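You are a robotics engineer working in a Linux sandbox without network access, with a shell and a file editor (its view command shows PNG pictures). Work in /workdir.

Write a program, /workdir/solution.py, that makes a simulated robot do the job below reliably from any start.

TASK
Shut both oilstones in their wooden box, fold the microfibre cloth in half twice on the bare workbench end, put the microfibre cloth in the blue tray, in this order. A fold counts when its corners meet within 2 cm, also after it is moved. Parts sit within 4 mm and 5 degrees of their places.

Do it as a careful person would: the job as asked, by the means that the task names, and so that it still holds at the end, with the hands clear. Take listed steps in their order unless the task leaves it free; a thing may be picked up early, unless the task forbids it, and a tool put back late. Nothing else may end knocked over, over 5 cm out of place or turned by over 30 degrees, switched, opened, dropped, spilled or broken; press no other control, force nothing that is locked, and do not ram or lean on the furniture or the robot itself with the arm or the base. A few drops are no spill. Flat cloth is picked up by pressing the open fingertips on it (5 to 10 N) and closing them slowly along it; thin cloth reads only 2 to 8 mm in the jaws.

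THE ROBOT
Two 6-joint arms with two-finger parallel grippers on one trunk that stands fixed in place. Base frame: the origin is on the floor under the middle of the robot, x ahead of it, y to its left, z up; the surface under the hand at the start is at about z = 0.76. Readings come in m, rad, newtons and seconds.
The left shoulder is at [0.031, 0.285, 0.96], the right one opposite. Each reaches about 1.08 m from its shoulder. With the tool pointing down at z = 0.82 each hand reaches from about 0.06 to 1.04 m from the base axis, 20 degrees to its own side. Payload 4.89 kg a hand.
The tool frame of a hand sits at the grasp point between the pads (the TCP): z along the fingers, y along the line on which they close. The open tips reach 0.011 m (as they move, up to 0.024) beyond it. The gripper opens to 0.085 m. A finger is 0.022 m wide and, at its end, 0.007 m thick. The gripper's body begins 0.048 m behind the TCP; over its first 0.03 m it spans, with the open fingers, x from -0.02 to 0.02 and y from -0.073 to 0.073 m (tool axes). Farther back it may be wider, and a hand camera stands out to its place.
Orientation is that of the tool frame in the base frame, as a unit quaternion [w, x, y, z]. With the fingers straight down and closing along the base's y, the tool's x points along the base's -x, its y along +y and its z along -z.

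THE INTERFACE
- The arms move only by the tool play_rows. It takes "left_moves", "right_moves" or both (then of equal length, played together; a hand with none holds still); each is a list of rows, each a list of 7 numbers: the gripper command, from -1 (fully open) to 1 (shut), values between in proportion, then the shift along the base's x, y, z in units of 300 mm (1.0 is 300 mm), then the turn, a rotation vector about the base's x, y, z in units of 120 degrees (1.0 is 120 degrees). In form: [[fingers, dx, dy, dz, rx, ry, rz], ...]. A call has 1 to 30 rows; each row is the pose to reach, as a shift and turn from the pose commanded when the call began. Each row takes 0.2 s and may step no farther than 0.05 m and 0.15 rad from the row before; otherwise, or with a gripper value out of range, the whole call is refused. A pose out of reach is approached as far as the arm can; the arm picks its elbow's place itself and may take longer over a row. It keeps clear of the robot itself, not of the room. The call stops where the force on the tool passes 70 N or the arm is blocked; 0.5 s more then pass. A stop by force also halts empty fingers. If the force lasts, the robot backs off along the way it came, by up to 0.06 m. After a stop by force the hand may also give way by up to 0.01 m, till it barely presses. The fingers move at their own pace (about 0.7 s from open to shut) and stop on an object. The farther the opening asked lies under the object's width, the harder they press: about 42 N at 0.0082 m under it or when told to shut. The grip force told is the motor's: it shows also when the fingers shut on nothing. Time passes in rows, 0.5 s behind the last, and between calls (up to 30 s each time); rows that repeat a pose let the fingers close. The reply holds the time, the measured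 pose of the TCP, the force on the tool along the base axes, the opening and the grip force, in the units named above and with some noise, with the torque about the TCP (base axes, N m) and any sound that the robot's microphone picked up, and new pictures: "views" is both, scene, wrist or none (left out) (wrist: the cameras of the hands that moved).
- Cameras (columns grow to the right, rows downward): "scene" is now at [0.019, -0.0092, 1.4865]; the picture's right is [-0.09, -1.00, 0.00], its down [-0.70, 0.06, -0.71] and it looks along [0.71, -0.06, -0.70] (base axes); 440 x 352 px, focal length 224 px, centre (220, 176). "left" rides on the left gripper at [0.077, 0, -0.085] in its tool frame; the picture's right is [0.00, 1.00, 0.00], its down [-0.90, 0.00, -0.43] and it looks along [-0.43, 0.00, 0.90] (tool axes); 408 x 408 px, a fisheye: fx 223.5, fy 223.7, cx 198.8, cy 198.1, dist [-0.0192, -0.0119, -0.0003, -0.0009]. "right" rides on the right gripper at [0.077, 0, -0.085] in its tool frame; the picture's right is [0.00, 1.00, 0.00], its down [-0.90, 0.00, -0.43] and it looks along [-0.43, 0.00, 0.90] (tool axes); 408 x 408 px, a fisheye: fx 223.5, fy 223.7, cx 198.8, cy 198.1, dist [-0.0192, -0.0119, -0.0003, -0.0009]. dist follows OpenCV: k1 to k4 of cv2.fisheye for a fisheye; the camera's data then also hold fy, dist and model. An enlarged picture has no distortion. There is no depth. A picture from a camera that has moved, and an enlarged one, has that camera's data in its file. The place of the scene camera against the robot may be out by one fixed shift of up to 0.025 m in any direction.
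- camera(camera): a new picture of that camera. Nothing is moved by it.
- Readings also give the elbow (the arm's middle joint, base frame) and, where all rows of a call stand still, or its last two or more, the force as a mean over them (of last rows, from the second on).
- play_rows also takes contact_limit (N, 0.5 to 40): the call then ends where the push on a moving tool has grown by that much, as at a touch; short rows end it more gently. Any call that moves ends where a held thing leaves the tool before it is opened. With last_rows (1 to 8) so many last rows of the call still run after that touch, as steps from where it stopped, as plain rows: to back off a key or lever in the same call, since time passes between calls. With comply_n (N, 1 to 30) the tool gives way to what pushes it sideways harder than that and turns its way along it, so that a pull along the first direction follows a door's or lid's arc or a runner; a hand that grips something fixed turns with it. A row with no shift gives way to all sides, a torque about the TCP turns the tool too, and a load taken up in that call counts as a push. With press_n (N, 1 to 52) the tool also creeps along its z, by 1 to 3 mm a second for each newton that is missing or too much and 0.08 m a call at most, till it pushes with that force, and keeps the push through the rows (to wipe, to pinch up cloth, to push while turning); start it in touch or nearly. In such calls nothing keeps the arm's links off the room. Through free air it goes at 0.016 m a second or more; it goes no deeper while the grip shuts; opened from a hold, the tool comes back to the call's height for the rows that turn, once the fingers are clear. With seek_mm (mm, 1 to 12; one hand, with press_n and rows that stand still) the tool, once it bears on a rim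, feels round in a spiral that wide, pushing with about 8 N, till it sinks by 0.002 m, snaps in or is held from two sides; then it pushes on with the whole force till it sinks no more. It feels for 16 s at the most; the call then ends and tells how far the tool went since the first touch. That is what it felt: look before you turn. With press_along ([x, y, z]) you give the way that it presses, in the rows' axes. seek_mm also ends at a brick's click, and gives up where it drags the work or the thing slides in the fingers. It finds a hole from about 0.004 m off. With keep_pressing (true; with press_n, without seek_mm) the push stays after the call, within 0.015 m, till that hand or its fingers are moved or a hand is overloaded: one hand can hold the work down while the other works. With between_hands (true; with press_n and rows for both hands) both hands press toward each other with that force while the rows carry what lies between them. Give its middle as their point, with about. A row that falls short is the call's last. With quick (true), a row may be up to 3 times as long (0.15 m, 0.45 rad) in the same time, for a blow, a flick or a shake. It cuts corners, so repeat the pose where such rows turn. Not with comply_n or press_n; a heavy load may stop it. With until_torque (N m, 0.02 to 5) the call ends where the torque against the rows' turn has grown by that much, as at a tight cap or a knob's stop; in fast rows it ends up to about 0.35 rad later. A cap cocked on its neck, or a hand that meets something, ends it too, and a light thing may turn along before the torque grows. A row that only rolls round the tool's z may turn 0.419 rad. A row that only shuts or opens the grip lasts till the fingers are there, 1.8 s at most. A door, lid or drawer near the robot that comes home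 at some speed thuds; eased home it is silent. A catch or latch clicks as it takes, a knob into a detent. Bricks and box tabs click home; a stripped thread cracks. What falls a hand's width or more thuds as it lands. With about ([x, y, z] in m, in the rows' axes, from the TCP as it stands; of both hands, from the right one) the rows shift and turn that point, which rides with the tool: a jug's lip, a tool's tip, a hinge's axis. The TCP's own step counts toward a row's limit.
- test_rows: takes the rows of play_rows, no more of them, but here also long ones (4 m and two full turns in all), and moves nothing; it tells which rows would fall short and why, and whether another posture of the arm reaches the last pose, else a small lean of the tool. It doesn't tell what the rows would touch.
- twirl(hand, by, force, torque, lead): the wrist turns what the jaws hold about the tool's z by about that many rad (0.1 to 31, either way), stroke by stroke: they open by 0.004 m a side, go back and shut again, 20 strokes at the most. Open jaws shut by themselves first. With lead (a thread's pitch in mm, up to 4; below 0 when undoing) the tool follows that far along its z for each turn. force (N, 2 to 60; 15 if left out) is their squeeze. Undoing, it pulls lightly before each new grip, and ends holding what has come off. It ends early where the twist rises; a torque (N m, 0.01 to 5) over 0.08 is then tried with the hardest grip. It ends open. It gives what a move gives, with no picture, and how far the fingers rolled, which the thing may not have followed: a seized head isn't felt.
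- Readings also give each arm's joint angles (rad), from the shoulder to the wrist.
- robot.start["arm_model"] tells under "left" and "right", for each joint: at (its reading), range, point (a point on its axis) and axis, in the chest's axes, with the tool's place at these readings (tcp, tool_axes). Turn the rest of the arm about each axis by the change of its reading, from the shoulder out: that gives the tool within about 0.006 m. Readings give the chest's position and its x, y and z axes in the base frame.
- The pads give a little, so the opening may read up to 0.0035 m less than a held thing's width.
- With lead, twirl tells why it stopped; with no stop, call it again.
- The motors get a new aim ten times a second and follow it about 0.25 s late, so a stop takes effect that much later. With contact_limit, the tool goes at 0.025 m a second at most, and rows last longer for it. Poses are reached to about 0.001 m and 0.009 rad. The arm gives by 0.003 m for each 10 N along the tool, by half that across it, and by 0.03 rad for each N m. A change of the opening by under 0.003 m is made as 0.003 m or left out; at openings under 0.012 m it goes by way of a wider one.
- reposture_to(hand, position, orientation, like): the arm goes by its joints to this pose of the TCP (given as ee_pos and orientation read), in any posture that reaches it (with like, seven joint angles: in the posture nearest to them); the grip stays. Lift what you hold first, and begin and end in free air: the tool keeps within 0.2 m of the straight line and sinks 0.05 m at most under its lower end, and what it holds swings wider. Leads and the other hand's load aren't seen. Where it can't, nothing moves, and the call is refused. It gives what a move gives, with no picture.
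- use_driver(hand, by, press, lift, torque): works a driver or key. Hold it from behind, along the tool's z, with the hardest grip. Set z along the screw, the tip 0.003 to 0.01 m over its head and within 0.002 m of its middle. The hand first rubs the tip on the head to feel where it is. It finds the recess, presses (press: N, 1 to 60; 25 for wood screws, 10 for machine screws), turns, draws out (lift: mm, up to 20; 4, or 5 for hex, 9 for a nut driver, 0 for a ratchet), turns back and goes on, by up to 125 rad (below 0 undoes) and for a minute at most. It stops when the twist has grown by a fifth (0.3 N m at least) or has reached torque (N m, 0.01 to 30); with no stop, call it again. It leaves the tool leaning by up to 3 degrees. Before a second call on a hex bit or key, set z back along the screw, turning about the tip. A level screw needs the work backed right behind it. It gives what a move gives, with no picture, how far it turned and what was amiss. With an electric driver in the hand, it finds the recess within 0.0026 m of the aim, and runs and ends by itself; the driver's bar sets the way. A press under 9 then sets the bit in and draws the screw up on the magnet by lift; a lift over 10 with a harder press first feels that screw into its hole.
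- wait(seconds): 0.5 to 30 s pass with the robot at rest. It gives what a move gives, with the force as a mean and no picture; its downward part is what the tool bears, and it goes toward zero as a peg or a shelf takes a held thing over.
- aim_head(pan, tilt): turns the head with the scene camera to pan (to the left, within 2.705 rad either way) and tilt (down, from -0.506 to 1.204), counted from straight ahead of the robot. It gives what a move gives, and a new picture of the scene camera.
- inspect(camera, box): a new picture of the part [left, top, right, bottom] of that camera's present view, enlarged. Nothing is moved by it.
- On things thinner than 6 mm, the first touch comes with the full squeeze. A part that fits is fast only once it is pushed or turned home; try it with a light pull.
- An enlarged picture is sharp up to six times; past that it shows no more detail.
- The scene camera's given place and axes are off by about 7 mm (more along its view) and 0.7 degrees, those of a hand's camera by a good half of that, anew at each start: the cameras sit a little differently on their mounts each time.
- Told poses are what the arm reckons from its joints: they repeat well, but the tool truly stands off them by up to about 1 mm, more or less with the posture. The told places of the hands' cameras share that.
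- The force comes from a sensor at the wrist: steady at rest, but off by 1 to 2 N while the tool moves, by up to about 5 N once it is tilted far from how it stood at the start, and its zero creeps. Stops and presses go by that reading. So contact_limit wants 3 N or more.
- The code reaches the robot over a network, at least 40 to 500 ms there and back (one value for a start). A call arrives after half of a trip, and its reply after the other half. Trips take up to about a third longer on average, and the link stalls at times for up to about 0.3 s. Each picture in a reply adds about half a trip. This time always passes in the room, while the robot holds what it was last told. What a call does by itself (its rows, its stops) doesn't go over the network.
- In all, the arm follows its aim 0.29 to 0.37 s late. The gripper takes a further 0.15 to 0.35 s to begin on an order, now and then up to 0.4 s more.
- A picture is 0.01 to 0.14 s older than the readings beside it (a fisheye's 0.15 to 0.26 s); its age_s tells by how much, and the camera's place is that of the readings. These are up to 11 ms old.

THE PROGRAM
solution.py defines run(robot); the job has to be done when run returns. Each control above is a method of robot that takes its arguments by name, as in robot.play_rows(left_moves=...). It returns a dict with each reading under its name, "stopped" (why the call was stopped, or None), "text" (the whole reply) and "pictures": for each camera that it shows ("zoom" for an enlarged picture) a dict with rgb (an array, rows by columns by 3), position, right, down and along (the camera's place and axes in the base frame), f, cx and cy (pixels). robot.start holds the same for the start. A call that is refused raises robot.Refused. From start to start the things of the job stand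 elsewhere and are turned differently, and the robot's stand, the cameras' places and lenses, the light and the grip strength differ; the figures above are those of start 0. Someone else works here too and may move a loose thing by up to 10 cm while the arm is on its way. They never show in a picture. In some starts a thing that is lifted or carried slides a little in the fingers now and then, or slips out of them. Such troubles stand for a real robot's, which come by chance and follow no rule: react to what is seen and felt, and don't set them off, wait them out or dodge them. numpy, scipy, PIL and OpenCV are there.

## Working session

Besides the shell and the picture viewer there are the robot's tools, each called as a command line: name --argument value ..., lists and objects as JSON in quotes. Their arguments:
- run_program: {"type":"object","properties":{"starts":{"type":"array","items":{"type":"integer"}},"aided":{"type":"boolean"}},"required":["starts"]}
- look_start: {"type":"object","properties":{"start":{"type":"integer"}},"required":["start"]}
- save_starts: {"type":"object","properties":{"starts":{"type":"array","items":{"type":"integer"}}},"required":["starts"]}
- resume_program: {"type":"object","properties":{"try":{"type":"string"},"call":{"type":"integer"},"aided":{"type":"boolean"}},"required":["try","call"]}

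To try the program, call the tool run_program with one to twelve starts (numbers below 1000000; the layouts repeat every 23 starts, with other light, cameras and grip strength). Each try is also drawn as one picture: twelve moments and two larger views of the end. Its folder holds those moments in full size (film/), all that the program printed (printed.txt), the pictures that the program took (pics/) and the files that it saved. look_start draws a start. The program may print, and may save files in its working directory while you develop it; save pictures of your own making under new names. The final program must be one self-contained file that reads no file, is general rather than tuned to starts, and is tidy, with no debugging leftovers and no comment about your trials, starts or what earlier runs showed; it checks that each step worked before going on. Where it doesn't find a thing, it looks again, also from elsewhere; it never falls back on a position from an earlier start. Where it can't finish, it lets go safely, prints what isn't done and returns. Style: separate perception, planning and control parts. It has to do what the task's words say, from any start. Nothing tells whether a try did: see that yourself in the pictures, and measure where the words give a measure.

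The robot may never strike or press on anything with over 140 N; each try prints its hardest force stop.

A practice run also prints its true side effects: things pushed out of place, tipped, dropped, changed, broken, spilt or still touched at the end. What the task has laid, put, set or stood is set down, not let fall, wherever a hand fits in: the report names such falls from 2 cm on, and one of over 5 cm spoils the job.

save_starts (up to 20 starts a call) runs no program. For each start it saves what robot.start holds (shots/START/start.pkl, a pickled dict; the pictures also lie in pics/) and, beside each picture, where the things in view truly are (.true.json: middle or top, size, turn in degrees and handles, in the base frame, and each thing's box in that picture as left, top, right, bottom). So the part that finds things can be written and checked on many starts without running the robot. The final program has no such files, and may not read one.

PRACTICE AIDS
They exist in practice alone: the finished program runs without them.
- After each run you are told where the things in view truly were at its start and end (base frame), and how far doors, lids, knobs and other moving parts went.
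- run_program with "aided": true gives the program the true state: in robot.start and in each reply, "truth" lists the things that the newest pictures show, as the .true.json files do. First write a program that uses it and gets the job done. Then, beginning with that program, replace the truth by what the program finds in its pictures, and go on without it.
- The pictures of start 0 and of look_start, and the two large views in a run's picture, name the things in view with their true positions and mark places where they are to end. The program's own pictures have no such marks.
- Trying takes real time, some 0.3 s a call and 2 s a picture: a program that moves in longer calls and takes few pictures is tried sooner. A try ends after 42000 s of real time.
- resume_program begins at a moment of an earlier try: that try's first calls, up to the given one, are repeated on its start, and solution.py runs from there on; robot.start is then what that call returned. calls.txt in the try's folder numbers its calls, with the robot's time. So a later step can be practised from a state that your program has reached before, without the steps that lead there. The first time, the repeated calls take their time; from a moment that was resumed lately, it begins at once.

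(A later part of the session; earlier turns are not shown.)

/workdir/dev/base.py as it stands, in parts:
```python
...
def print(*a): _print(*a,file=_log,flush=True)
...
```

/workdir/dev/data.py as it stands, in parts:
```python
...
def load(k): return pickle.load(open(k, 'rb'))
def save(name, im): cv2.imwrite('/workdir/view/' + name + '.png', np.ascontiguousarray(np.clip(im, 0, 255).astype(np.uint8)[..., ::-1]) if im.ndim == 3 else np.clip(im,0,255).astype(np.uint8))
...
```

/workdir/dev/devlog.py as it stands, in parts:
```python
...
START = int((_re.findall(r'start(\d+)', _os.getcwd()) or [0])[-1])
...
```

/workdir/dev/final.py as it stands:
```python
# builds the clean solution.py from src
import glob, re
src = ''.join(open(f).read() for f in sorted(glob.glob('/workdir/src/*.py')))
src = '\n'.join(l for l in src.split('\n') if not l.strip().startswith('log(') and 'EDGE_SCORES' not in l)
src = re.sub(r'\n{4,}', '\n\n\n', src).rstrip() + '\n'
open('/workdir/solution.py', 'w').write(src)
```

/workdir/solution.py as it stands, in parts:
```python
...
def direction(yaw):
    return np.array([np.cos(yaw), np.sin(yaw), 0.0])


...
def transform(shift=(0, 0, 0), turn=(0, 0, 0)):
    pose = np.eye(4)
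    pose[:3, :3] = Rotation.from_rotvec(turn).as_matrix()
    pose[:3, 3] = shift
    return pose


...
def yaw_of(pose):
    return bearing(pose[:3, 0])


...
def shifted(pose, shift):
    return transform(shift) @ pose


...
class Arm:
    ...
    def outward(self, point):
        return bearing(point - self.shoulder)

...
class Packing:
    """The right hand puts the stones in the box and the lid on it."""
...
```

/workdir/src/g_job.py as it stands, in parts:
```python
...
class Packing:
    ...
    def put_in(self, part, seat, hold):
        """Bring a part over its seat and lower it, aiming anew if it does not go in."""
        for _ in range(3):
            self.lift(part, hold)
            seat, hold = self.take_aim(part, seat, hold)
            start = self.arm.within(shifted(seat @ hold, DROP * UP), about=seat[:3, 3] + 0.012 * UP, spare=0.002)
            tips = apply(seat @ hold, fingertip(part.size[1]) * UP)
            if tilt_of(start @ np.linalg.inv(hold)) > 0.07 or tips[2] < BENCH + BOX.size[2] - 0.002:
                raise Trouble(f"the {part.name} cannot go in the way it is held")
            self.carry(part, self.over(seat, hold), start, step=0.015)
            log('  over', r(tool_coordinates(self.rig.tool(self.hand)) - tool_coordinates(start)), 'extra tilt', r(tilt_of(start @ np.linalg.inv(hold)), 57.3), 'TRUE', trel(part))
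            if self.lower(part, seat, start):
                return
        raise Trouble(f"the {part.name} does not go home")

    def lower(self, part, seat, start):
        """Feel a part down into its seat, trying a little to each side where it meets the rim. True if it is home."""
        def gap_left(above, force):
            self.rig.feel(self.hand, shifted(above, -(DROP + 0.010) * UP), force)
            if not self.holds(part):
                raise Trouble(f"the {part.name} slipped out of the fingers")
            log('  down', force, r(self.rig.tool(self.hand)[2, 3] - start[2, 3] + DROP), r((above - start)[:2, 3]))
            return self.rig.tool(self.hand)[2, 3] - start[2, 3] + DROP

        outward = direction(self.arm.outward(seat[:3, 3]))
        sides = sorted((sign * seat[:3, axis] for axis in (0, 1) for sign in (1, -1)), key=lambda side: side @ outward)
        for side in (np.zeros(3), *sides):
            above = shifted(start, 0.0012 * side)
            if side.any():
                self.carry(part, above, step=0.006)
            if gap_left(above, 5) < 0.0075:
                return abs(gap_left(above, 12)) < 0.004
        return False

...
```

View /workdir/runs/035_start1021/film.png

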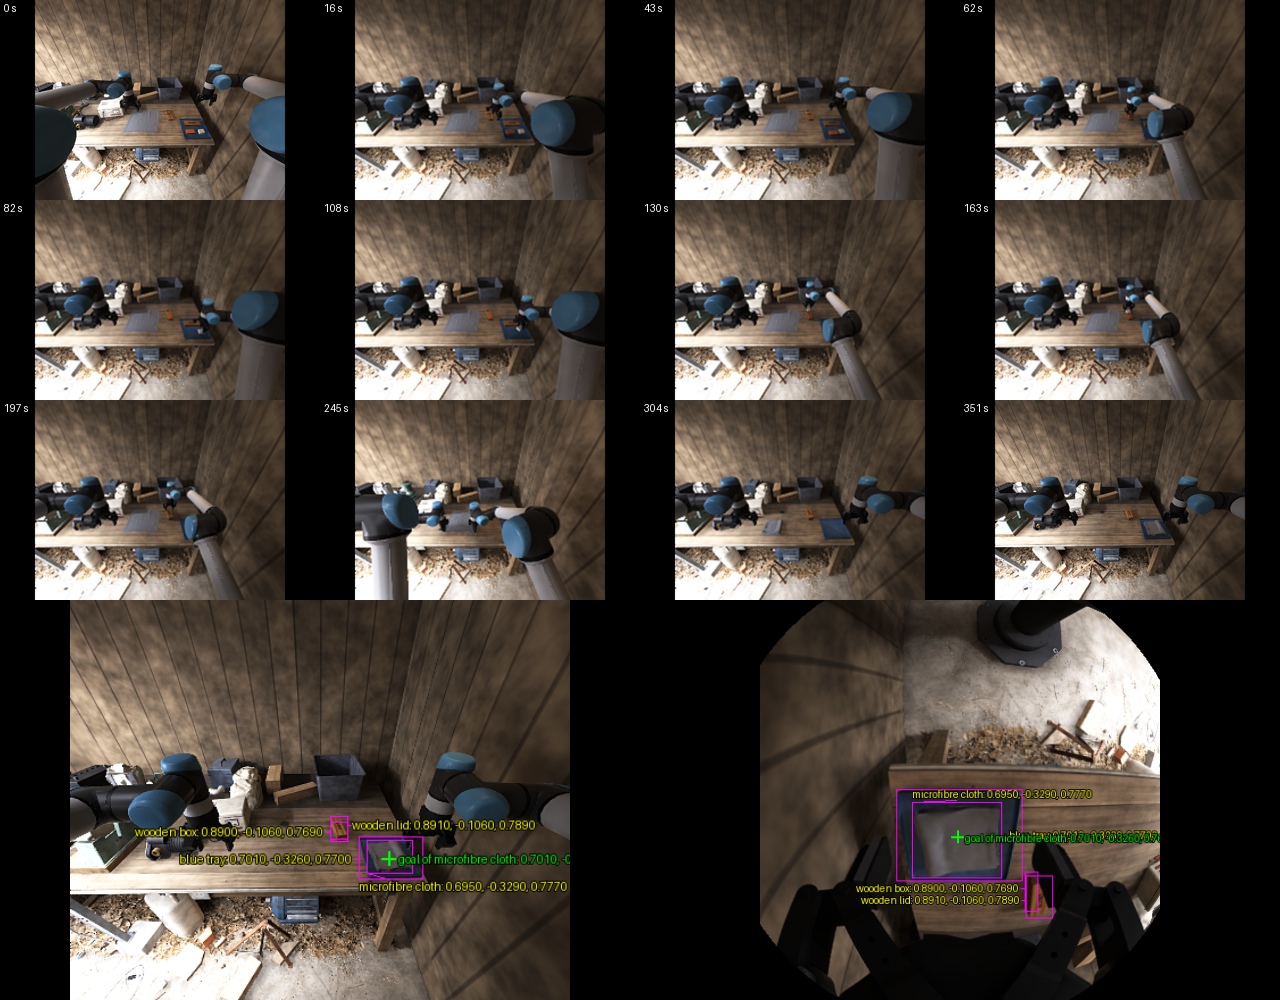

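```bash
cd /workdir && cat > dev/sheet.py <<'EOF'
import sys,glob,os
from PIL import Image,ImageDraw
run,lo,hi=sys.argv[1],int(sys.argv[2]),int(sys.argv[3]); out=sys.argv[4]
fs=[f for f in sorted(glob.glob(f'/workdir/runs/{run}/pics/*.png')) if lo<=int(os.path.basename(f)[:3])<=hi]
W=5; S=330
im=Image.new('RGB',(W*S,((len(fs)+W-1)//W)*S))
for i,f in enumerate(fs):
    p=Image.open(f).convert('RGB').resize((S,S)); ImageDraw.Draw(p).text((4,4),os.path.basename(f),fill=(255,255,0)); im.paste(p,(i%W*S,i//W*S))
im.save(out)
EOF
python dev/sheet.py 035_start1021 20 137 view/s1021.png; python dev/sheet.py 035_start1013 20 102 view/s1013.png; sed -n 18,112p runs/035_start1021/calls.txt | awk '{printf "%s:%s:%s ", $1,$2,substr($4,1,4)}'
```

```text
18:32.9:came 19:34.3:play 20:36.5:play 21:37.8:play 22:39.2:play 23:43.2:play 24:43.3:came 25:47.8:play 26:47.9:came 27:49.6:play 28:51.7:play 29:53.5:play 30:55.3:play 31:58.8:play 32:59.0:came 33:62.4:play 34:64.6:play 35:66.0:play 36:67.7:play 37:69.1:play 38:71.5:play 39:71.6:came 40:74.9:play 41:75.0:came 42:79.3:play 43:79.4:came 44:81.6:play 45:83.7:play 46:85.5:play 47:87.2:play 48:89.3:play 49:90.7:play 50:95.1:play 51:95.2:came 52:99.4:play 53:99.5:came 54:102.5:play 55:104.7:play 56:106.6:play 57:108.4:play 58:112.2:play 59:112.3:came 60:115.2:play 61:116.7:play 62:118.1:play 63:119.6:play 64:121.0:play 65:122.6:play 66:124.0:play 67:125.5:play 68:126.9:play 69:128.5:play 70:130.1:play 71:131.8:play 72:131.9:came 73:135.0:play 74:136.7:play 75:138.1:play 76:139.6:play 77:141.0:play 78:142.7:play 79:144.0:play 80:145.6:play 81:147.0:play 82:148.5:play 83:150.1:play 84:151.8:play 85:151.9:came 86:154.9:play 87:156.5:play 88:157.8:play 89:159.9:play 90:161.4:play 91:163.2:play 92:164.8:play 93:167.5:play 94:167.7:came 95:171.0:play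 96:171.1:came 97:175.2:play 98:175.3:came 99:177.4:play 100:179.6:play 101:182.2:play 102:184.0:play 103:187.1:play 104:187.2:came 105:190.2:play 106:192.5:play 107:194.0:play 108:195.8:play 109:197.2:play 110:199.5:play 111:199.7:came 112:204.2:play 
```

View /workdir/view/s1021.png

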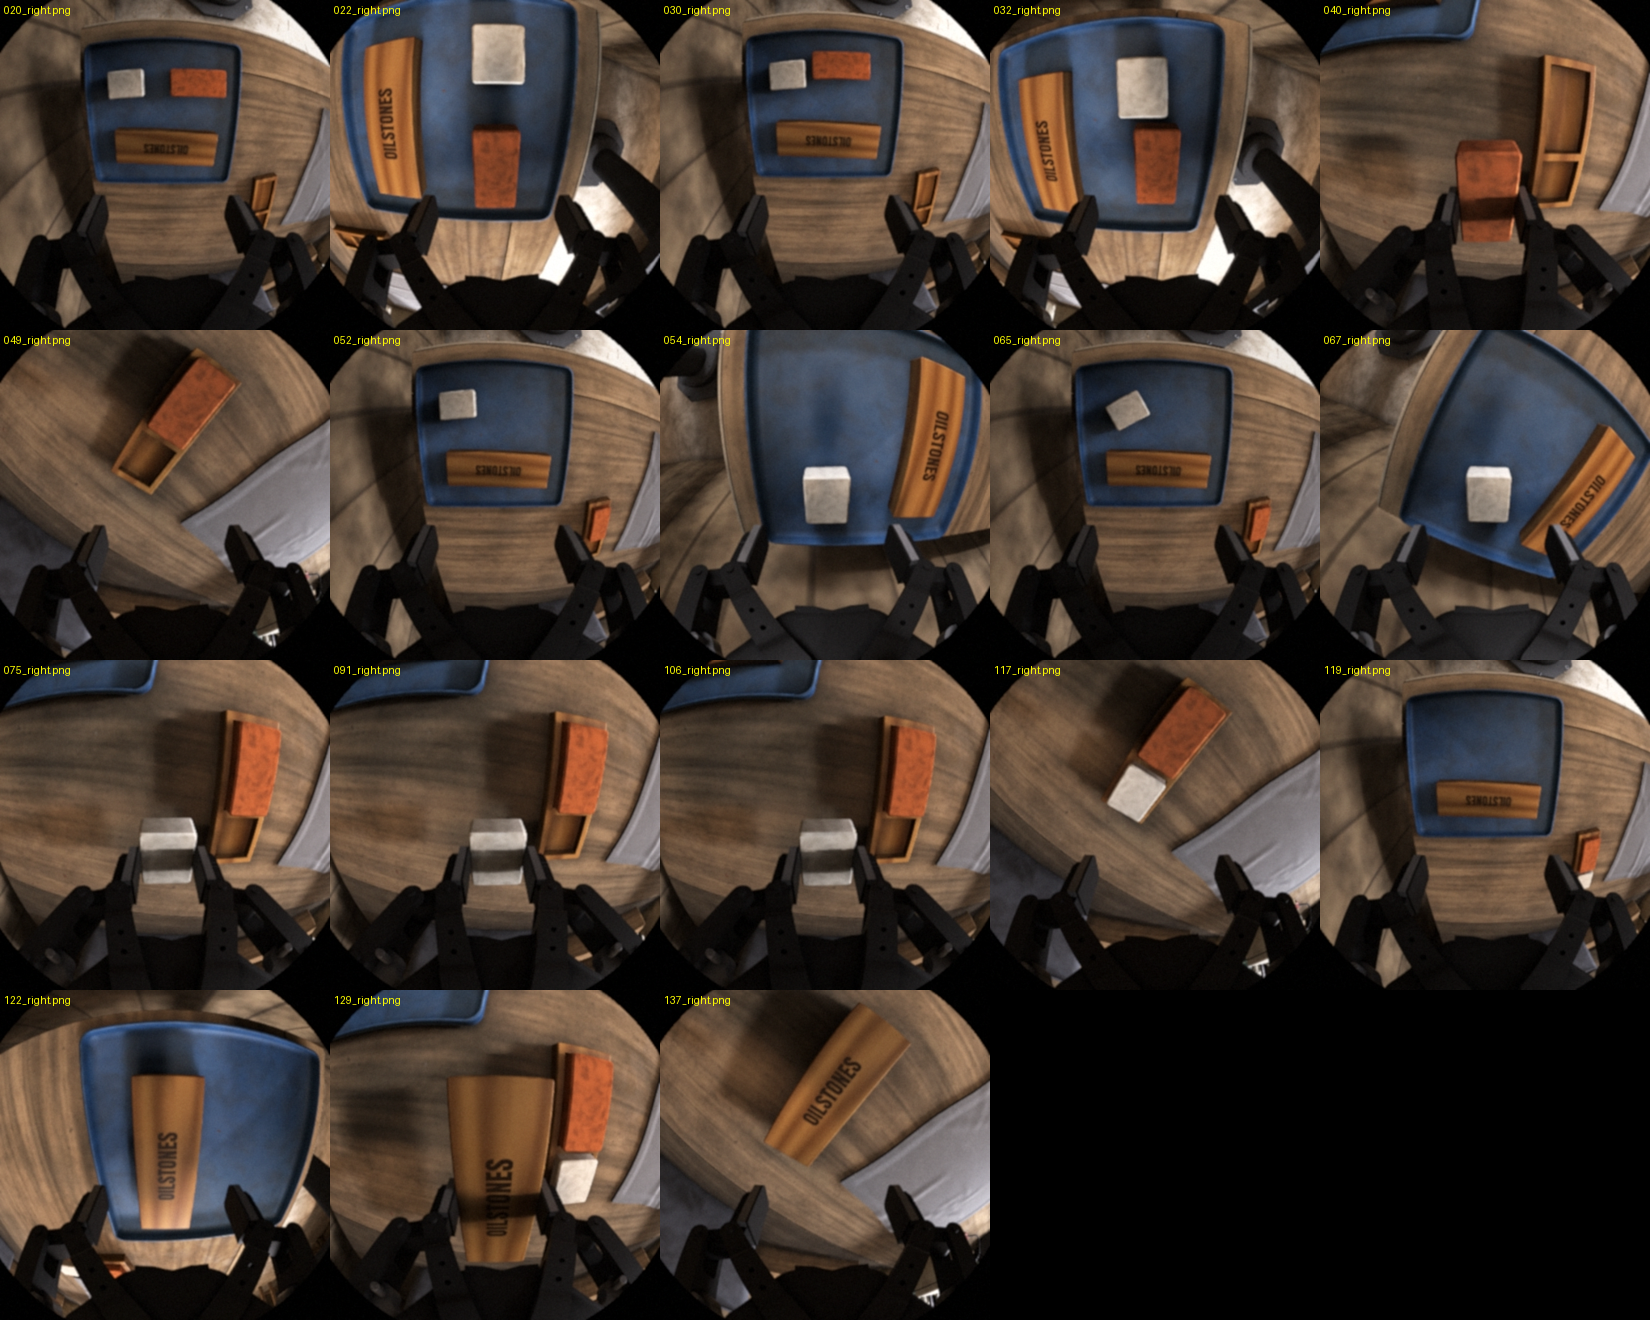

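```bash
cd /workdir && cat dev/box.py; grep -n "log(" src/g_job.py; cat src/*.py dev/devlog.py dev/box.py > solution.py; python -c "import solution"; rm -f log.txt
```

```text
def run(robot):
    def body(robot):
        rig = Rig(robot); bench = Workbench(rig)
        bench.survey(); p = Packing(rig, bench)
        for part in (LONG_STONE, SHORT_STONE, LID): p.pack(part)
        log('DONE', rig.reading['time_s'])
    dev_run(robot, body)
39:                log('overview', r(trays[0][:2, 3]), r(cloths[0][:2, 3]))
66:                log('cal', hand, r(calibration.mount), np.round(-np.diff(calibration.wood), 2))
84:        log('spot', part.name, round(share, 2), credit, r(pose[:3, 3]), r(yaw_of(pose), 57.3), r(tilt_of(pose), 57.3), 'moved', r(np.linalg.norm((pose - last)[:2, 3])), 'ERR', terr(part, pose), '' if share + 1.5 * credit > part.evidence else 'MISS')
122:                    log('outline', shape.name, (r(corners[:, :2]), 'sides', r(np.linalg.norm(corners - np.roll(corners, -1, 0), axis=1))), edge_scores(), cloth_truth())
124:                log('  no', shape.name, edge_scores())
125:            log('outline None', cloth_truth())
146:                log('TROUBLE', trouble)
199:        log('take', part.name, 'lean', r(tilt_of(hold), 57.3), 'yaws', r([yaw_of(source), yaw_of(seat)], 57.3), 'spare', r(self.arm.spare(seat @ hold)))
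221:            log('   held', round(share, 2), r((hold @ np.linalg.inv(tool) @ held)[:3, 3]), r(Rotation.from_matrix((hold @ np.linalg.inv(tool) @ held)[:3, :3]).as_rotvec(), 57.3), 'ERR', terr(part, held))
243:            log('  over', r(tool_coordinates(self.rig.tool(self.hand)) - tool_coordinates(start)), 'extra tilt', r(tilt_of(start @ np.linalg.inv(hold)), 57.3), 'TRUE', trel(part))
254:            log('  down', force, r(self.rig.tool(self.hand)[2, 3] - start[2, 3] + DROP), r((above - start)[:2, 3]))
283:            log('check', part.name, round(share, 2), round(own, 2), r(off[:3, 3]), r(yaw_of(off), 57.3), 'TRUE', trel(part))
```

run_program --starts '[1021,1013]' --aided true

```text
start 1021: the program ran to its end; ended at 132 s after 71 calls; force stops 0; side effects: none; picture: runs/036_start1021/film.png
truly, at the start (base frame, m): wooden box middle [0.888, -0.106, 0.769], turned 10.0 degrees; long oilstone middle [0.651, -0.276, 0.776], turned -88.0 degrees; short oilstone middle [0.654, -0.379, 0.776], turned -88.0 degrees; wooden lid middle [0.751, -0.32, 0.775], turned -92.0 degrees; microfibre cloth middle [0.825, 0.169, 0.763], its own corners [[0.667, 0.345, 0.763], [0.651, 0.022, 0.764], [0.974, 0.0, 0.763], [0.989, 0.323, 0.765]], 100% lying open; bare workbench end top [0.76, -0.04, 0.76], turned -90.0 degrees; hone tray top [0.701, -0.326, 0.764], turned -90.0 degrees; blue tray middle [0.701, -0.326, 0.77], turned -90.0 degrees; charger clip jaw middle [0.86, 0.419, 0.772], turned to -0.0 degrees (shut 0.0, open 22.0); charger clip middle [0.861, 0.417, 0.766], turned -80.0 degrees; charger lead middle [0.832, 0.533, 0.786]
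truly, at the end (base frame, m): wooden box middle [0.888, -0.106, 0.769], turned 10.0 degrees; long oilstone middle [0.86, -0.111, 0.78], turned -170.0 degrees; short oilstone middle [0.933, -0.098, 0.78], turned -170.0 degrees; wooden lid middle [0.89, -0.106, 0.789], turned -170.0 degrees; microfibre cloth middle [0.825, 0.169, 0.763], its own corners [[0.667, 0.345, 0.763], [0.651, 0.022, 0.764], [0.974, 0.0, 0.763], [0.989, 0.323, 0.765]], 100% lying open; bare workbench end top [0.76, -0.04, 0.76], turned -90.0 degrees; hone tray top [0.701, -0.326, 0.764], turned -90.0 degrees; blue tray middle [0.701, -0.326, 0.77], turned -90.0 degrees; timber offcut middle [1.237, 0.153, 0.795], turned -60.0 degrees; grey plastic tote middle [1.35, -0.13, 0.86], turned -86.0 degrees
truly, parts that move: charger clip jaw turns from 0 (shut) to 22 (open) degrees: -0 at the start, -0 to -0 on the way, -0 at the end

start 1013: the program ran to its end; ended at 118 s after 71 calls; force stops 0; side effects: none; picture: runs/036_start1013/film.png
truly, at the start (base frame, m): wooden box middle [0.862, -0.157, 0.769], turned -32.0 degrees; long oilstone middle [0.715, -0.328, 0.776], turned -176.0 degrees; short oilstone middle [0.612, -0.335, 0.776], turned -176.0 degrees; wooden lid middle [0.674, -0.43, 0.775], turned -180.0 degrees; microfibre cloth middle [0.752, 0.061, 0.763], its own corners [[0.606, 0.246, 0.763], [0.571, -0.076, 0.764], [0.887, -0.117, 0.766], [0.926, 0.204, 0.765]], 100% lying open; bare workbench end top [0.71, -0.14, 0.76], turned -90.0 degrees; hone tray top [0.667, -0.38, 0.764], turned -178.0 degrees; blue tray middle [0.667, -0.38, 0.77], turned -178.0 degrees; charger clip jaw middle [0.81, 0.32, 0.772], turned to -0.0 degrees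 (shut 0.0, open 22.0); charger clip middle [0.811, 0.317, 0.766], turned -80.0 degrees
truly, at the end (base frame, m): wooden box middle [0.863, -0.157, 0.769], turned -31.0 degrees; long oilstone middle [0.838, -0.142, 0.78], turned 149.0 degrees; short oilstone middle [0.901, -0.18, 0.78], turned 149.0 degrees; wooden lid middle [0.864, -0.157, 0.792], turned 149.0 degrees; microfibre cloth middle [0.752, 0.061, 0.763], its own corners [[0.606, 0.246, 0.763], [0.571, -0.076, 0.764], [0.887, -0.116, 0.769], [0.926, 0.204, 0.765]], 100% lying open; bare workbench end top [0.71, -0.14, 0.76], turned -90.0 degrees; hone tray top [0.667, -0.38, 0.764], turned -178.0 degrees; timber offcut middle [1.187, 0.053, 0.795], turned -60.0 degrees; blue tray middle [0.667, -0.38, 0.77], turned -178.0 degrees; grey plastic tote middle [1.3, -0.23, 0.86], turned -86.0 degrees; charger lead middle [0.782, 0.433, 0.786]; old water pump middle [0.715, 0.611, 0.84], turned -90.0 degrees
truly, parts that move: charger clip jaw turns from 0 (shut) to 22 (open) degrees: -0 at the start, -0 to -0 on the way, -0 at the end
```

View /workdir/view/s1013.png

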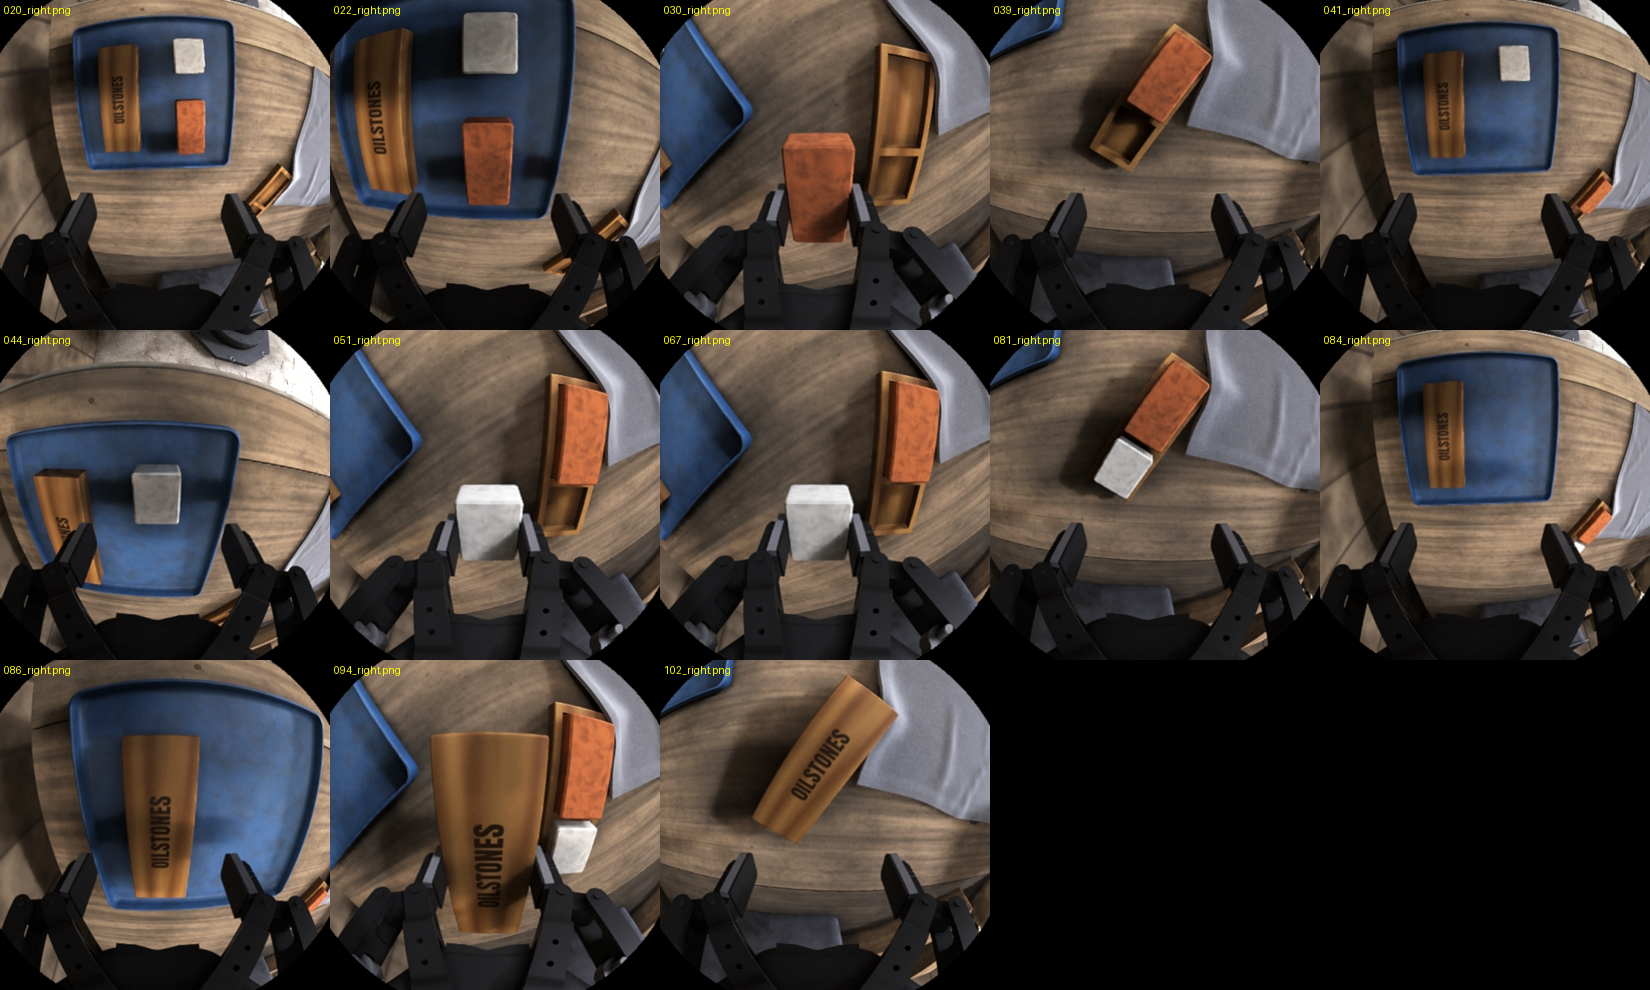

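```bash
cd /workdir && cp dev/final_v1.py solution.py && for s in 1013 1021; do echo == $s; grep -v "^\[" runs/036_start$s/log.txt | cut -c1-210; done
```

```text
== 1013
  patch blue tray 0.77
  patch microfibre cloth 1.14
overview [677.7, -372.7] [769.9, 80.7]
cal right [1.2, -1.5, 6.8, -9.5, 2.3, -4.2] [0.17 0.19]
spot wooden box 0.68 0.0 [862.4, -155.9, 760.0] -31.9 0.0 moved 45.1 ERR ([0.4, 1.1, 0.0], 0.1, 0) 
spot wooden box 0.73 0.0 [862.3, -155.7, 760.0] -32.7 0.0 moved 0.2 ERR ([0.3, 1.3, 0.0], -0.7, 0) 
spot blue tray 0.75 0.0 [667.7, -380.6, 760.0] 2.3 0.0 moved 12.7 ERR ([0.7, -0.6, 0.0], 0.3, 0) 
spot long oilstone 0.74 0.0 [715.6, -327.7, 764.0] 4.2 0.0 moved 58.8 ERR ([0.6, 0.3, 0.0], 0.2, 0) 
spot long oilstone 0.78 0.1 [715.8, -328.2, 764.0] 3.6 0.0 moved 0.6 ERR ([0.8, -0.2, 0.0], -0.4, 0) 
take long oilstone lean 0.0 yaws [3.6, -32.7] spare 96.6
   held 0.82 [-1.4, 0.2, 1.3] [-0.0, 0.3, 0.0] ERR ([0.2, 0.6, 1.0], -0.4, 0)
spot wooden box 0.69 0.1 [863.0, -156.3, 760.0] -31.9 0.0 moved 0.9 ERR ([1.0, 0.7, 0.0], 0.1, 0) 
  over [0.2, 0.2, -0.3, 1.2, 1.2, -6.8] extra tilt 0.0 TRUE ([1.2, 0.9, 18.0], 0.0, 1)
  down 5 8.5 [0.0, 0.0]
  down 5 1.9 [-0.6, -1.0]
  down 12 1.4 [-0.6, -1.0]
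check long oilstone 0.69 0.74 [0.2, -0.0, 0.0] 0.7 TRUE ([0.9, -0.5, 0.0], 1.0, 0)
spot blue tray 0.76 0.0 [667.7, -379.7, 760.0] 2.2 0.0 moved 0.9 ERR ([0.7, 0.3, 0.0], 0.2, 0) 
spot short oilstone 0.77 0.0 [612.2, -332.5, 764.0] 4.3 0.0 moved 76.8 ERR ([0.2, 2.5, 0.0], 0.3, 0) 
spot short oilstone 0.82 0.1 [612.5, -333.4, 764.0] 4.4 0.0 moved 1.0 ERR ([0.5, 1.6, 0.0], 0.4, 0) 
take short oilstone lean 0.0 yaws [4.4, -31.7] spare 48.1
   held 0.75 [-1.2, 0.7, 0.8] [-0.0, -0.2, 0.0] ERR ([0.4, 0.6, 0.1], -0.7, 0)
spot wooden box 0.67 0.1 [863.0, -156.6, 760.0] -31.6 0.0 moved 0.7 ERR ([1.0, 0.4, 0.0], 0.4, 0) 
  over [0.2, 0.1, -0.1, -2.2, 3.4, -4.8] extra tilt 0.0 TRUE ([1.6, 0.8, 18.0], 1.0, 0)
  down 5 9.3 [0.0, 0.0]
  down 5 9.6 [-0.6, -1.0]
  down 5 0.5 [-1.0, 0.6]
  down 12 0.5 [-1.0, 0.6]
check short oilstone 0.76 0.93 [-0.1, -0.0, 0.0] 0.1 TRUE ([0.8, 0.3, 0.0], 1.0, 0)
spot blue tray 0.79 0.0 [667.8, -380.4, 760.0] 2.0 0.0 moved 0.7 ERR ([0.8, -0.4, 0.0], 0.0, 0) 
spot wooden lid 0.86 0.0 [674.6, -429.9, 764.0] 0.5 0.0 moved 57.3 ERR ([0.6, 0.1, 0.5], 0.5, 0) 
spot wooden lid 0.8 0.1 [674.6, -429.7, 764.0] 0.4 0.0 moved 0.2 ERR ([0.6, 0.3, 0.5], 0.4, 0) 
take wooden lid lean 0.0 yaws [0.4, -31.3] spare 77.4
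   held 0.89 [-0.3, 0.1, 0.6] [0.0, -0.1, -0.0] ERR ([0.7, 0.9, 0.2], -0.1, 0)
spot wooden box 0.65 0.1 [863.6, -156.1, 760.0] -31.3 0.0 moved 0.9 ERR ([1.6, 0.9, 0.0], 0.7, 0) 
  over [0.0, -0.2, -0.3, 2.4, -1.3, -3.3] extra tilt 0.0 TRUE ([1.7, 1.1, 18.5], 1.0, 0)
  down 5 2.1 [0.0, 0.0]
  down 12 2.0 [0.0, 0.0]
check wooden lid 0.6 0.6 [0.0, 0.0, 0.0] -0.0 TRUE ([0.9, 0.5, 2.5], 0.0, 2)
DONE 117.5
== 1021
  patch blue tray 0.71
  patch microfibre cloth 0.94
overview [687.3, -324.3] [810.3, 174.9]
cal right [-4.4, -2.7, -1.9, 8.4, -0.2, -2.5] [0.23 0.26]
spot wooden box 0.64 0.0 [888.4, -107.6, 760.0] 9.8 0.0 moved 46.4 ERR ([0.4, -1.6, 0.0], -0.2, 0) 
spot wooden box 0.66 0.0 [888.4, -107.2, 760.0] 9.5 0.0 moved 0.4 ERR ([0.4, -1.2, 0.0], -0.5, 0) 
spot blue tray 0.87 0.0 [701.3, -328.2, 760.0] 0.3 0.0 moved 14.5 ERR ([0.3, -2.2, 0.0], 0.3, 0) 
spot long oilstone 0.72 0.0 [651.1, -276.1, 764.0] 92.2 0.0 moved 60.3 ERR ([0.1, -0.1, 0.0], 0.1, 0) 
spot long oilstone 0.69 0.1 [650.7, -275.8, 764.0] 92.4 0.0 moved 0.5 ERR ([-0.3, 0.2, 0.0], 0.4, 0) 
take long oilstone lean 0.0 yaws [92.4, 9.5] spare 66.8
   held 0.78 [-0.4, 0.7, -2.8] [-0.0, -2.2, -0.0] ERR ([1.2, 0.0, 0.9], -0.4, 3)
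spot wooden box 0.55 0.1 [888.7, -106.2, 760.0] 9.6 0.0 moved 1.1 ERR ([0.7, -0.2, 0.0], -0.4, 0) 
  over [0.1, -0.1, 0.0, 0.1, 5.1, -5.6] extra tilt 0.0 TRUE ([0.6, 0.1, 18.0], 0.0, 1)
  down 5 1.4 [0.0, 0.0]
  down 12 0.6 [0.0, 0.0]
check long oilstone 0.59 0.64 [0.6, 2.6, 0.0] -0.3 TRUE ([0.6, 0.1, 0.0], 0.0, 0)
spot blue tray 0.88 0.0 [701.8, -328.0, 760.0] 0.3 0.0 moved 0.6 ERR ([0.8, -2.0, 0.0], 0.3, 0) 
spot short oilstone 0.73 0.0 [654.2, -379.3, 764.0] 91.1 0.0 moved 64.2 ERR ([0.2, -0.3, 0.0], -0.9, 0) 
spot short oilstone 0.67 0.0 [672.1, -332.3, 764.0] 91.2 0.0 moved 50.3 ERR ([-5.9, -17.3, 0.0], -0.8, 0) 
spot blue tray 0.87 0.0 [701.5, -328.5, 760.0] 0.2 0.0 moved 0.6 ERR ([0.5, -2.5, 0.0], 0.2, 0) 
spot short oilstone 0.84 0.0 [679.1, -313.9, 764.0] 91.5 0.0 moved 19.7 ERR ([0.1, -0.9, 0.0], 0.5, 0) 
spot short oilstone 0.7 0.1 [679.0, -314.0, 764.0] 91.6 0.0 moved 0.2 ERR ([0.0, -1.0, 0.0], 0.6, 0) 
take short oilstone lean 4.0 yaws [91.6, 9.6] spare 11.6
   held 0.72 [-1.1, 0.2, 1.0] [-0.0, 0.3, 0.0] ERR ([-0.3, -0.6, 0.9], -0.4, 0)
spot wooden box 0.61 0.1 [889.1, -106.4, 760.0] 9.9 0.0 moved 1.5 ERR ([1.1, -0.4, 0.0], -0.1, 0) 
  over [-0.2, -0.3, -0.4, -3.0, 6.5, -4.1] extra tilt 0.0 TRUE ([1.7, -0.1, 17.0], 0.0, 1)
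  down 5 10.5 [0.0, 0.0]
  down 5 1.3 [-1.2, -0.2]
  down 12 1.1 [-1.2, -0.2]
check short oilstone 0.6 0.72 [0.2, 0.0, 0.0] -0.8 TRUE ([0.5, -0.9, 0.0], 0.0, 0)
spot blue tray 0.86 0.0 [701.6, -328.2, 760.0] 0.2 0.0 moved 0.3 ERR ([0.6, -2.2, 0.0], 0.2, 0) 
spot wooden lid 0.69 0.0 [752.0, -320.9, 764.0] 88.4 0.0 moved 64.7 ERR ([1.0, -0.9, 0.5], 0.4, 0) 
spot wooden lid 0.65 0.1 [751.1, -321.2, 764.0] 88.4 0.0 moved 0.9 ERR ([0.1, -1.2, 0.5], 0.4, 0) 
take wooden lid lean 0.0 yaws [88.4, 10.4] spare 36.4
   held 0.75 [0.1, -0.1, -1.4] [-0.0, -1.3, 0.0] ERR ([-0.0, -0.7, -1.5], 0.3, 0)
spot wooden box 0.61 0.1 [889.2, -106.4, 760.0] 10.1 0.0 moved 0.5 ERR ([1.2, -0.4, 0.0], 0.1, 0) 
  over [0.5, -0.2, -0.1, 1.4, 1.0, 4.9] extra tilt 0.0 TRUE ([1.0, -0.2, 20.5], 0.0, 2)
  down 5 -1.5 [0.0, 0.0]
  down 12 -1.5 [0.0, 0.0]
check wooden lid 0.81 0.81 [-0.0, 0.0, 0.0] 0.0 TRUE ([2.0, -0.3, -0.5], 0.0, 0)
DONE 131.5
```

```bash
cd /workdir && cat > dev/t_bias.py <<'EOF'
import glob,re,numpy as np,collections
rows=collections.defaultdict(list); tries=collections.defaultdict(list); checks=collections.defaultdict(list)
for run in ('021','023','024','033','036'):
  for f in sorted(glob.glob(f'/workdir/runs/{run}_start*/log.txt')):
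    part=None; n=0; yaw=0; boxyaw=0
    for l in open(f):
        m=re.match(r'take (.*) lean .* yaws \[(.*), (.*)\]',l)
        if m: part=m[1]; yaw=float(m[3]); n=0
        m=re.match(r'spot wooden box \S+ \S+ \[.*?\] (\S+)',l)
        if m: boxyaw=float(m[1])
        m=re.match(r'  over .* TRUE \(\[(.*?), (.*?), (.*?)\], (.*?),',l)
        if m:
            s=np.sign(np.cos(np.radians(yaw-boxyaw))); e=s*np.array([float(m[1]),float(m[2])])
            a=np.radians(yaw); w=np.array([[np.cos(a),-np.sin(a)],[np.sin(a),np.cos(a)]])@e
            rows[part].append([*e,*w,float(m[4])])
        if l.startswith('  down 5'): n+=1
        m=re.match(r'check (\w+ \w+) (\S+) (\S+)',l)
        if m: tries[part].append(n); checks[m[1]].append(min(float(m[2]),float(m[3])))
for p,v in rows.items():
    v=np.array(v); print(p,len(v),'tool frame mean',v[:,:2].mean(0).round(2),'sd',v[:,:2].std(0).round(2),'base mean',v[:,2:4].mean(0).round(2),'sd',v[:,2:4].std(0).round(2),'max',abs(v[:,:2]).max(0).round(1),'yaw',v[:,4].mean().round(2),v[:,4].std().round(2))
    print('   tries',sorted(collections.Counter(tries[p]).items()),'check min',np.sort(checks[p])[:5])
EOF
python dev/t_bias.py
```

```text
long oilstone 36 tool frame mean [0.06 0.19] sd [0.84 0.66] base mean [ 0.3  -0.04] sd [0.78 0.7 ] max [1.4 1.3] yaw 0.03 0.37
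   tries [(1, 26), (2, 8), (6, 1)] check min [0.5  0.56 0.57 0.59 0.59]
short oilstone 37 tool frame mean [ 0.4  -0.05] sd [0.79 0.63] base mean [ 0.52 -0.16] sd [0.57 0.75] max [2.  1.4] yaw 0.0 0.57
   tries [(1, 16), (2, 14), (3, 3), (8, 1), (9, 1)] check min [0.51 0.58 0.59 0.6  0.62]
wooden lid 35 tool frame mean [0.34 0.23] sd [0.69 0.83] base mean [0.45 0.17] sd [0.85 0.61] max [1.9 2. ] yaw 0.23 0.59
   tries [(1, 32), (2, 3)] check min [0.56 0.6  0.67 0.68 0.74]
```

```bash
cd /workdir && python - <<'EOF'
f='src/g_job.py'; t=open(f).read()
def sub(a,b):
    global t
    assert t.count(a)==1,a
    t=t.replace(a,b)
sub('''        """Bring a part over its seat and lower it, aiming anew if it does not go in."""
        for _ in range(3):
''','''        """Bring a part over its seat and lower it; if it does not go in, aim anew and feel farther around."""
        for reach, turn in ((0.0012, 0.0), (0.0019, np.pi / 4), (0.0024, 0.0)):
''')
sub('''            if self.lower(part, seat, start):
''','''            nudges = [reach * direction(yaw_of(seat) + turn + k * np.pi / 2) for k in range(4)]
            if self.lower(part, start, nudges):
''')
sub('''    def lower(self, part, seat, start):
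        """Feel a part down into its seat, trying a little to each side where it meets the rim. True if it is home."""
''','''    def lower(self, part, start, nudges):
        """Feel a part down into its seat, trying each nudge aside where it meets the rim. True if it is home."""
''')
sub('''        outward = direction(self.arm.outward(seat[:3, 3]))
        sides = sorted((sign * seat[:3, axis] for axis in (0, 1) for sign in (1, -1)), key=lambda side: side @ outward)
        for side in (np.zeros(3), *sides):
            above = shifted(start, 0.0012 * side)
            if side.any():
''','''        outward = direction(self.arm.outward(start[:3, 3]))
        for nudge in (np.zeros(3), *sorted(nudges, key=outward.dot)):
            above = shifted(start, nudge)
            if nudge.any():
''')
open(f,'w').write(t)
EOF
python dev/final.py && python -c "import solution" && python dev/lint.py; sed -n '/def put_in/,/def put_back/p' solution.py
python - <<'EOF'
import json,glob
for s in (0,1,8):
    for f in sorted(glob.glob(f'/workdir/shots/{s}/**/*scene*.true.json',recursive=True))[:1]:
        d=json.load(open(f)); d=d if isinstance(d,list) else d.get('things',d)
        print(s,[{k:v for k,v in t.items() if k!='box'} for t in d if 'bare' in t['name']])
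EOF
```

```text
unused ['_', '__init__', 'run']
[]
    def put_in(self, part, seat, hold):
        """Bring a part over its seat and lower it; if it does not go in, aim anew and feel farther around."""
        for reach, turn in ((0.0012, 0.0), (0.0019, np.pi / 4), (0.0024, 0.0)):
            self.lift(part, hold)
            seat, hold = self.take_aim(part, seat, hold)
            start = self.arm.within(shifted(seat @ hold, DROP * UP), about=seat[:3, 3] + 0.012 * UP, spare=0.002)
            tips = apply(seat @ hold, fingertip(part.size[1]) * UP)
            if tilt_of(start @ np.linalg.inv(hold)) > 0.07 or tips[2] < BENCH + BOX.size[2] - 0.002:
                raise Trouble(f"the {part.name} cannot go in the way it is held")
            self.carry(part, self.over(seat, hold), start, step=0.015)
            nudges = [reach * direction(yaw_of(seat) + turn + k * np.pi / 2) for k in range(4)]
            if self.lower(part, start, nudges):
                return
        raise Trouble(f"the {part.name} does not go home")

    def lower(self, part, start, nudges):
        """Feel a part down into its seat, trying each nudge aside where it meets the rim. True if it is home."""
        def gap_left(above, force):
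            self.rig.feel(self.hand, shifted(above, -(DROP + 0.010) * UP), force)
            if not self.holds(part):
                raise Trouble(f"the {part.name} slipped out of the fingers")
            return self.rig.tool(self.hand)[2, 3] - start[2, 3] + DROP

        outward = direction(self.arm.outward(start[:3, 3]))
        for nudge in (np.zeros(3), *sorted(nudges, key=outward.dot)):
            above = shifted(start, nudge)
            if nudge.any():
                self.carry(part, above, step=0.006)
            if gap_left(above, 5) < 0.0075:
                return abs(gap_left(above, 12)) < 0.004
        return False

    def put_back(self, part, hold):
0 [{'name': 'bare workbench end', 'top': [0.71, -0.04, 0.76], 'size': [0.82, 0.4], 'yaw': -90.0}]
1 [{'name': 'bare workbench end', 'top': [0.71, -0.14, 0.76], 'size': [0.82, 0.4], 'yaw': -90.0}]
8 [{'name': 'bare workbench end', 'top': [0.61, -0.04, 0.76], 'size': [0.82, 0.4], 'yaw': -90.0}]
```

```bash
cd /workdir && cat > dev/bias.py <<'EOF'
_aim = Packing.take_aim
def _biased(self, part, seat, hold):
    seat, hold = _aim(self, part, seat, hold)
    e = [(0.0016, 0.0017, 0), (-0.0017, 0.0017, 0), (0.0026, 0, 0)][START % 3]
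    return seat @ transform(e), hold
Packing.take_aim = _biased
EOF
cat src/*.py dev/devlog.py dev/bias.py dev/box.py > solution.py; python -c "import solution"; rm -f log.txt
```

```text
(no output)
```

run_program --starts '[93,94,95]' --aided true

```text
start 93: the program ran to its end; ended at 289 s after 178 calls; force stops 0; side effects: none; picture: runs/037_start93/film.png
truly, at the start (base frame, m): wooden box middle [0.862, -0.157, 0.769], turned -32.0 degrees; long oilstone middle [0.715, -0.328, 0.776], turned -176.0 degrees; short oilstone middle [0.612, -0.335, 0.776], turned -176.0 degrees; wooden lid middle [0.674, -0.43, 0.775], turned -180.0 degrees; microfibre cloth middle [0.752, 0.061, 0.763], its own corners [[0.606, 0.246, 0.763], [0.571, -0.076, 0.764], [0.887, -0.117, 0.766], [0.926, 0.204, 0.765]], 100% lying open; bare workbench end top [0.71, -0.14, 0.76], turned -90.0 degrees; hone tray top [0.667, -0.38, 0.764], turned -178.0 degrees; blue tray middle [0.667, -0.38, 0.77], turned -178.0 degrees; charger clip jaw middle [0.81, 0.32, 0.772], turned to -0.0 degrees (shut 0.0, open 22.0); charger clip middle [0.811, 0.317, 0.766], turned -80.0 degrees
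truly, at the end (base frame, m): wooden box middle [0.865, -0.156, 0.769], turned -31.0 degrees; long oilstone middle [0.841, -0.14, 0.78], turned 149.0 degrees; short oilstone middle [0.904, -0.178, 0.78], turned 149.0 degrees; wooden lid middle [0.867, -0.156, 0.792], turned 149.0 degrees; microfibre cloth middle [0.752, 0.061, 0.763], its own corners [[0.606, 0.246, 0.763], [0.571, -0.076, 0.764], [0.887, -0.116, 0.767], [0.926, 0.204, 0.765]], 100% lying open; bare workbench end top [0.71, -0.14, 0.76], turned -90.0 degrees; hone tray top [0.667, -0.38, 0.764], turned -178.0 degrees; timber offcut middle [1.187, 0.053, 0.795], turned -60.0 degrees; blue tray middle [0.667, -0.38, 0.77], turned -178.0 degrees; grey plastic tote middle [1.3, -0.23, 0.86], turned -86.0 degrees; charger lead middle [0.782, 0.433, 0.786]; charger clip jaw middle [0.81, 0.32, 0.772], turned to -0.0 degrees (shut 0.0, open 22.0); old water pump middle [0.715, 0.611, 0.84], turned -90.0 degrees; charger clip middle [0.811, 0.317, 0.766], turned -80.0 degrees
truly, parts that move: charger clip jaw turns from 0 (shut) to 22 (open) degrees: -0 at the start, -0 to -0 on the way, -0 at the end

start 94: the program ran to its end; ended at 160 s after 92 calls; force stops 0; side effects: none; picture: runs/037_start94/film.png
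truly, at the start (base frame, m): wooden box middle [0.877, -0.126, 0.769], turned 65.0 degrees; long oilstone middle [0.594, -0.26, 0.776], turned -82.0 degrees; short oilstone middle [0.608, -0.362, 0.776], turned -82.0 degrees; wooden lid middle [0.699, -0.293, 0.775], turned -86.0 degrees; microfibre cloth middle [0.736, 0.16, 0.763], its own corners [[0.557, 0.315, 0.763], [0.582, -0.007, 0.764], [0.904, 0.011, 0.763], [0.88, 0.333, 0.765]], 100% lying open; bare workbench end top [0.71, -0.04, 0.76], turned -90.0 degrees; hone tray top [0.65, -0.304, 0.764], turned -84.0 degrees; blue tray middle [0.65, -0.304, 0.77], turned -84.0 degrees
truly, at the end (base frame, m): wooden box middle [0.874, -0.129, 0.769], turned 64.0 degrees; long oilstone middle [0.861, -0.156, 0.78], turned -116.0 degrees; short oilstone middle [0.893, -0.09, 0.78], turned 64.0 degrees; wooden lid middle [0.874, -0.13, 0.789], turned -117.0 degrees; microfibre cloth middle [0.736, 0.16, 0.763], its own corners [[0.557, 0.315, 0.763], [0.582, -0.007, 0.764], [0.904, 0.011, 0.763], [0.88, 0.333, 0.765]], 100% lying open; bare workbench end top [0.71, -0.04, 0.76], turned -90.0 degrees; hone tray top [0.65, -0.304, 0.764], turned -84.0 degrees; blue tray middle [0.65, -0.304, 0.77], turned -84.0 degrees; timber offcut middle [1.187, 0.153, 0.795], turned -60.0 degrees; charger clip jaw middle [0.81, 0.42, 0.772], turned to -0.0 degrees (shut 0.0, open 22.0); charger clip middle [0.811, 0.417, 0.766], turned -80.0 degrees; charger lead middle [0.782, 0.533, 0.786]; grey plastic tote middle [1.3, -0.13, 0.86], turned -86.0 degrees
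truly, parts that move: charger clip jaw turns from 0 (shut) to 22 (open) degrees: -0 at the start, -0 to -0 on the way, -0 at the end

start 95: the program ran to its end; ended at 150 s after 83 calls; force stops 0; side effects: none; picture: runs/037_start95/film.png
truly, at the start (base frame, m): wooden box middle [0.828, -0.281, 0.769], turned -92.0 degrees; long oilstone middle [0.664, -0.276, 0.776], turned 171.0 degrees; short oilstone middle [0.563, -0.259, 0.776], turned 171.0 degrees; wooden lid middle [0.601, -0.366, 0.775], turned 167.0 degrees; microfibre cloth middle [0.664, 0.077, 0.763], its own corners [[0.493, 0.241, 0.763], [0.502, -0.082, 0.764], [0.825, -0.08, 0.763], [0.816, 0.243, 0.765]], 100% lying open; bare workbench end top [0.66, -0.09, 0.76], turned -90.0 degrees; hone tray top [0.606, -0.316, 0.764], turned 169.0 degrees; blue tray middle [0.606, -0.316, 0.77], turned 169.0 degrees
truly, at the end (base frame, m): wooden box middle [0.829, -0.278, 0.769], turned -92.0 degrees; long oilstone middle [0.83, -0.248, 0.78], turned -92.0 degrees; short oilstone middle [0.826, -0.322, 0.78], turned -92.0 degrees; wooden lid middle [0.828, -0.276, 0.789], turned -93.0 degrees; microfibre cloth middle [0.664, 0.077, 0.763], its own corners [[0.493, 0.241, 0.763], [0.502, -0.082, 0.764], [0.825, -0.08, 0.763], [0.816, 0.243, 0.765]], 100% lying open; bare workbench end top [0.66, -0.09, 0.76], turned -90.0 degrees; hone tray top [0.606, -0.316, 0.764], turned 169.0 degrees; blue tray middle [0.606, -0.316, 0.77], turned 169.0 degrees; charger clip jaw middle [0.76, 0.369, 0.772], turned to -0.0 degrees (shut 0.0, open 22.0); charger lead middle [0.732, 0.483, 0.786]; charger clip middle [0.761, 0.367, 0.766], turned -80.0 degrees; old water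 pump middle [0.665, 0.661, 0.84], turned -90.0 degrees; old battery charger middle [0.848, 0.474, 0.827], turned -80.0 degrees
truly, parts that move: charger clip jaw turns from 0 (shut) to 22 (open) degrees: -0 at the start, -0 to -0 on the way, -0 at the end
```

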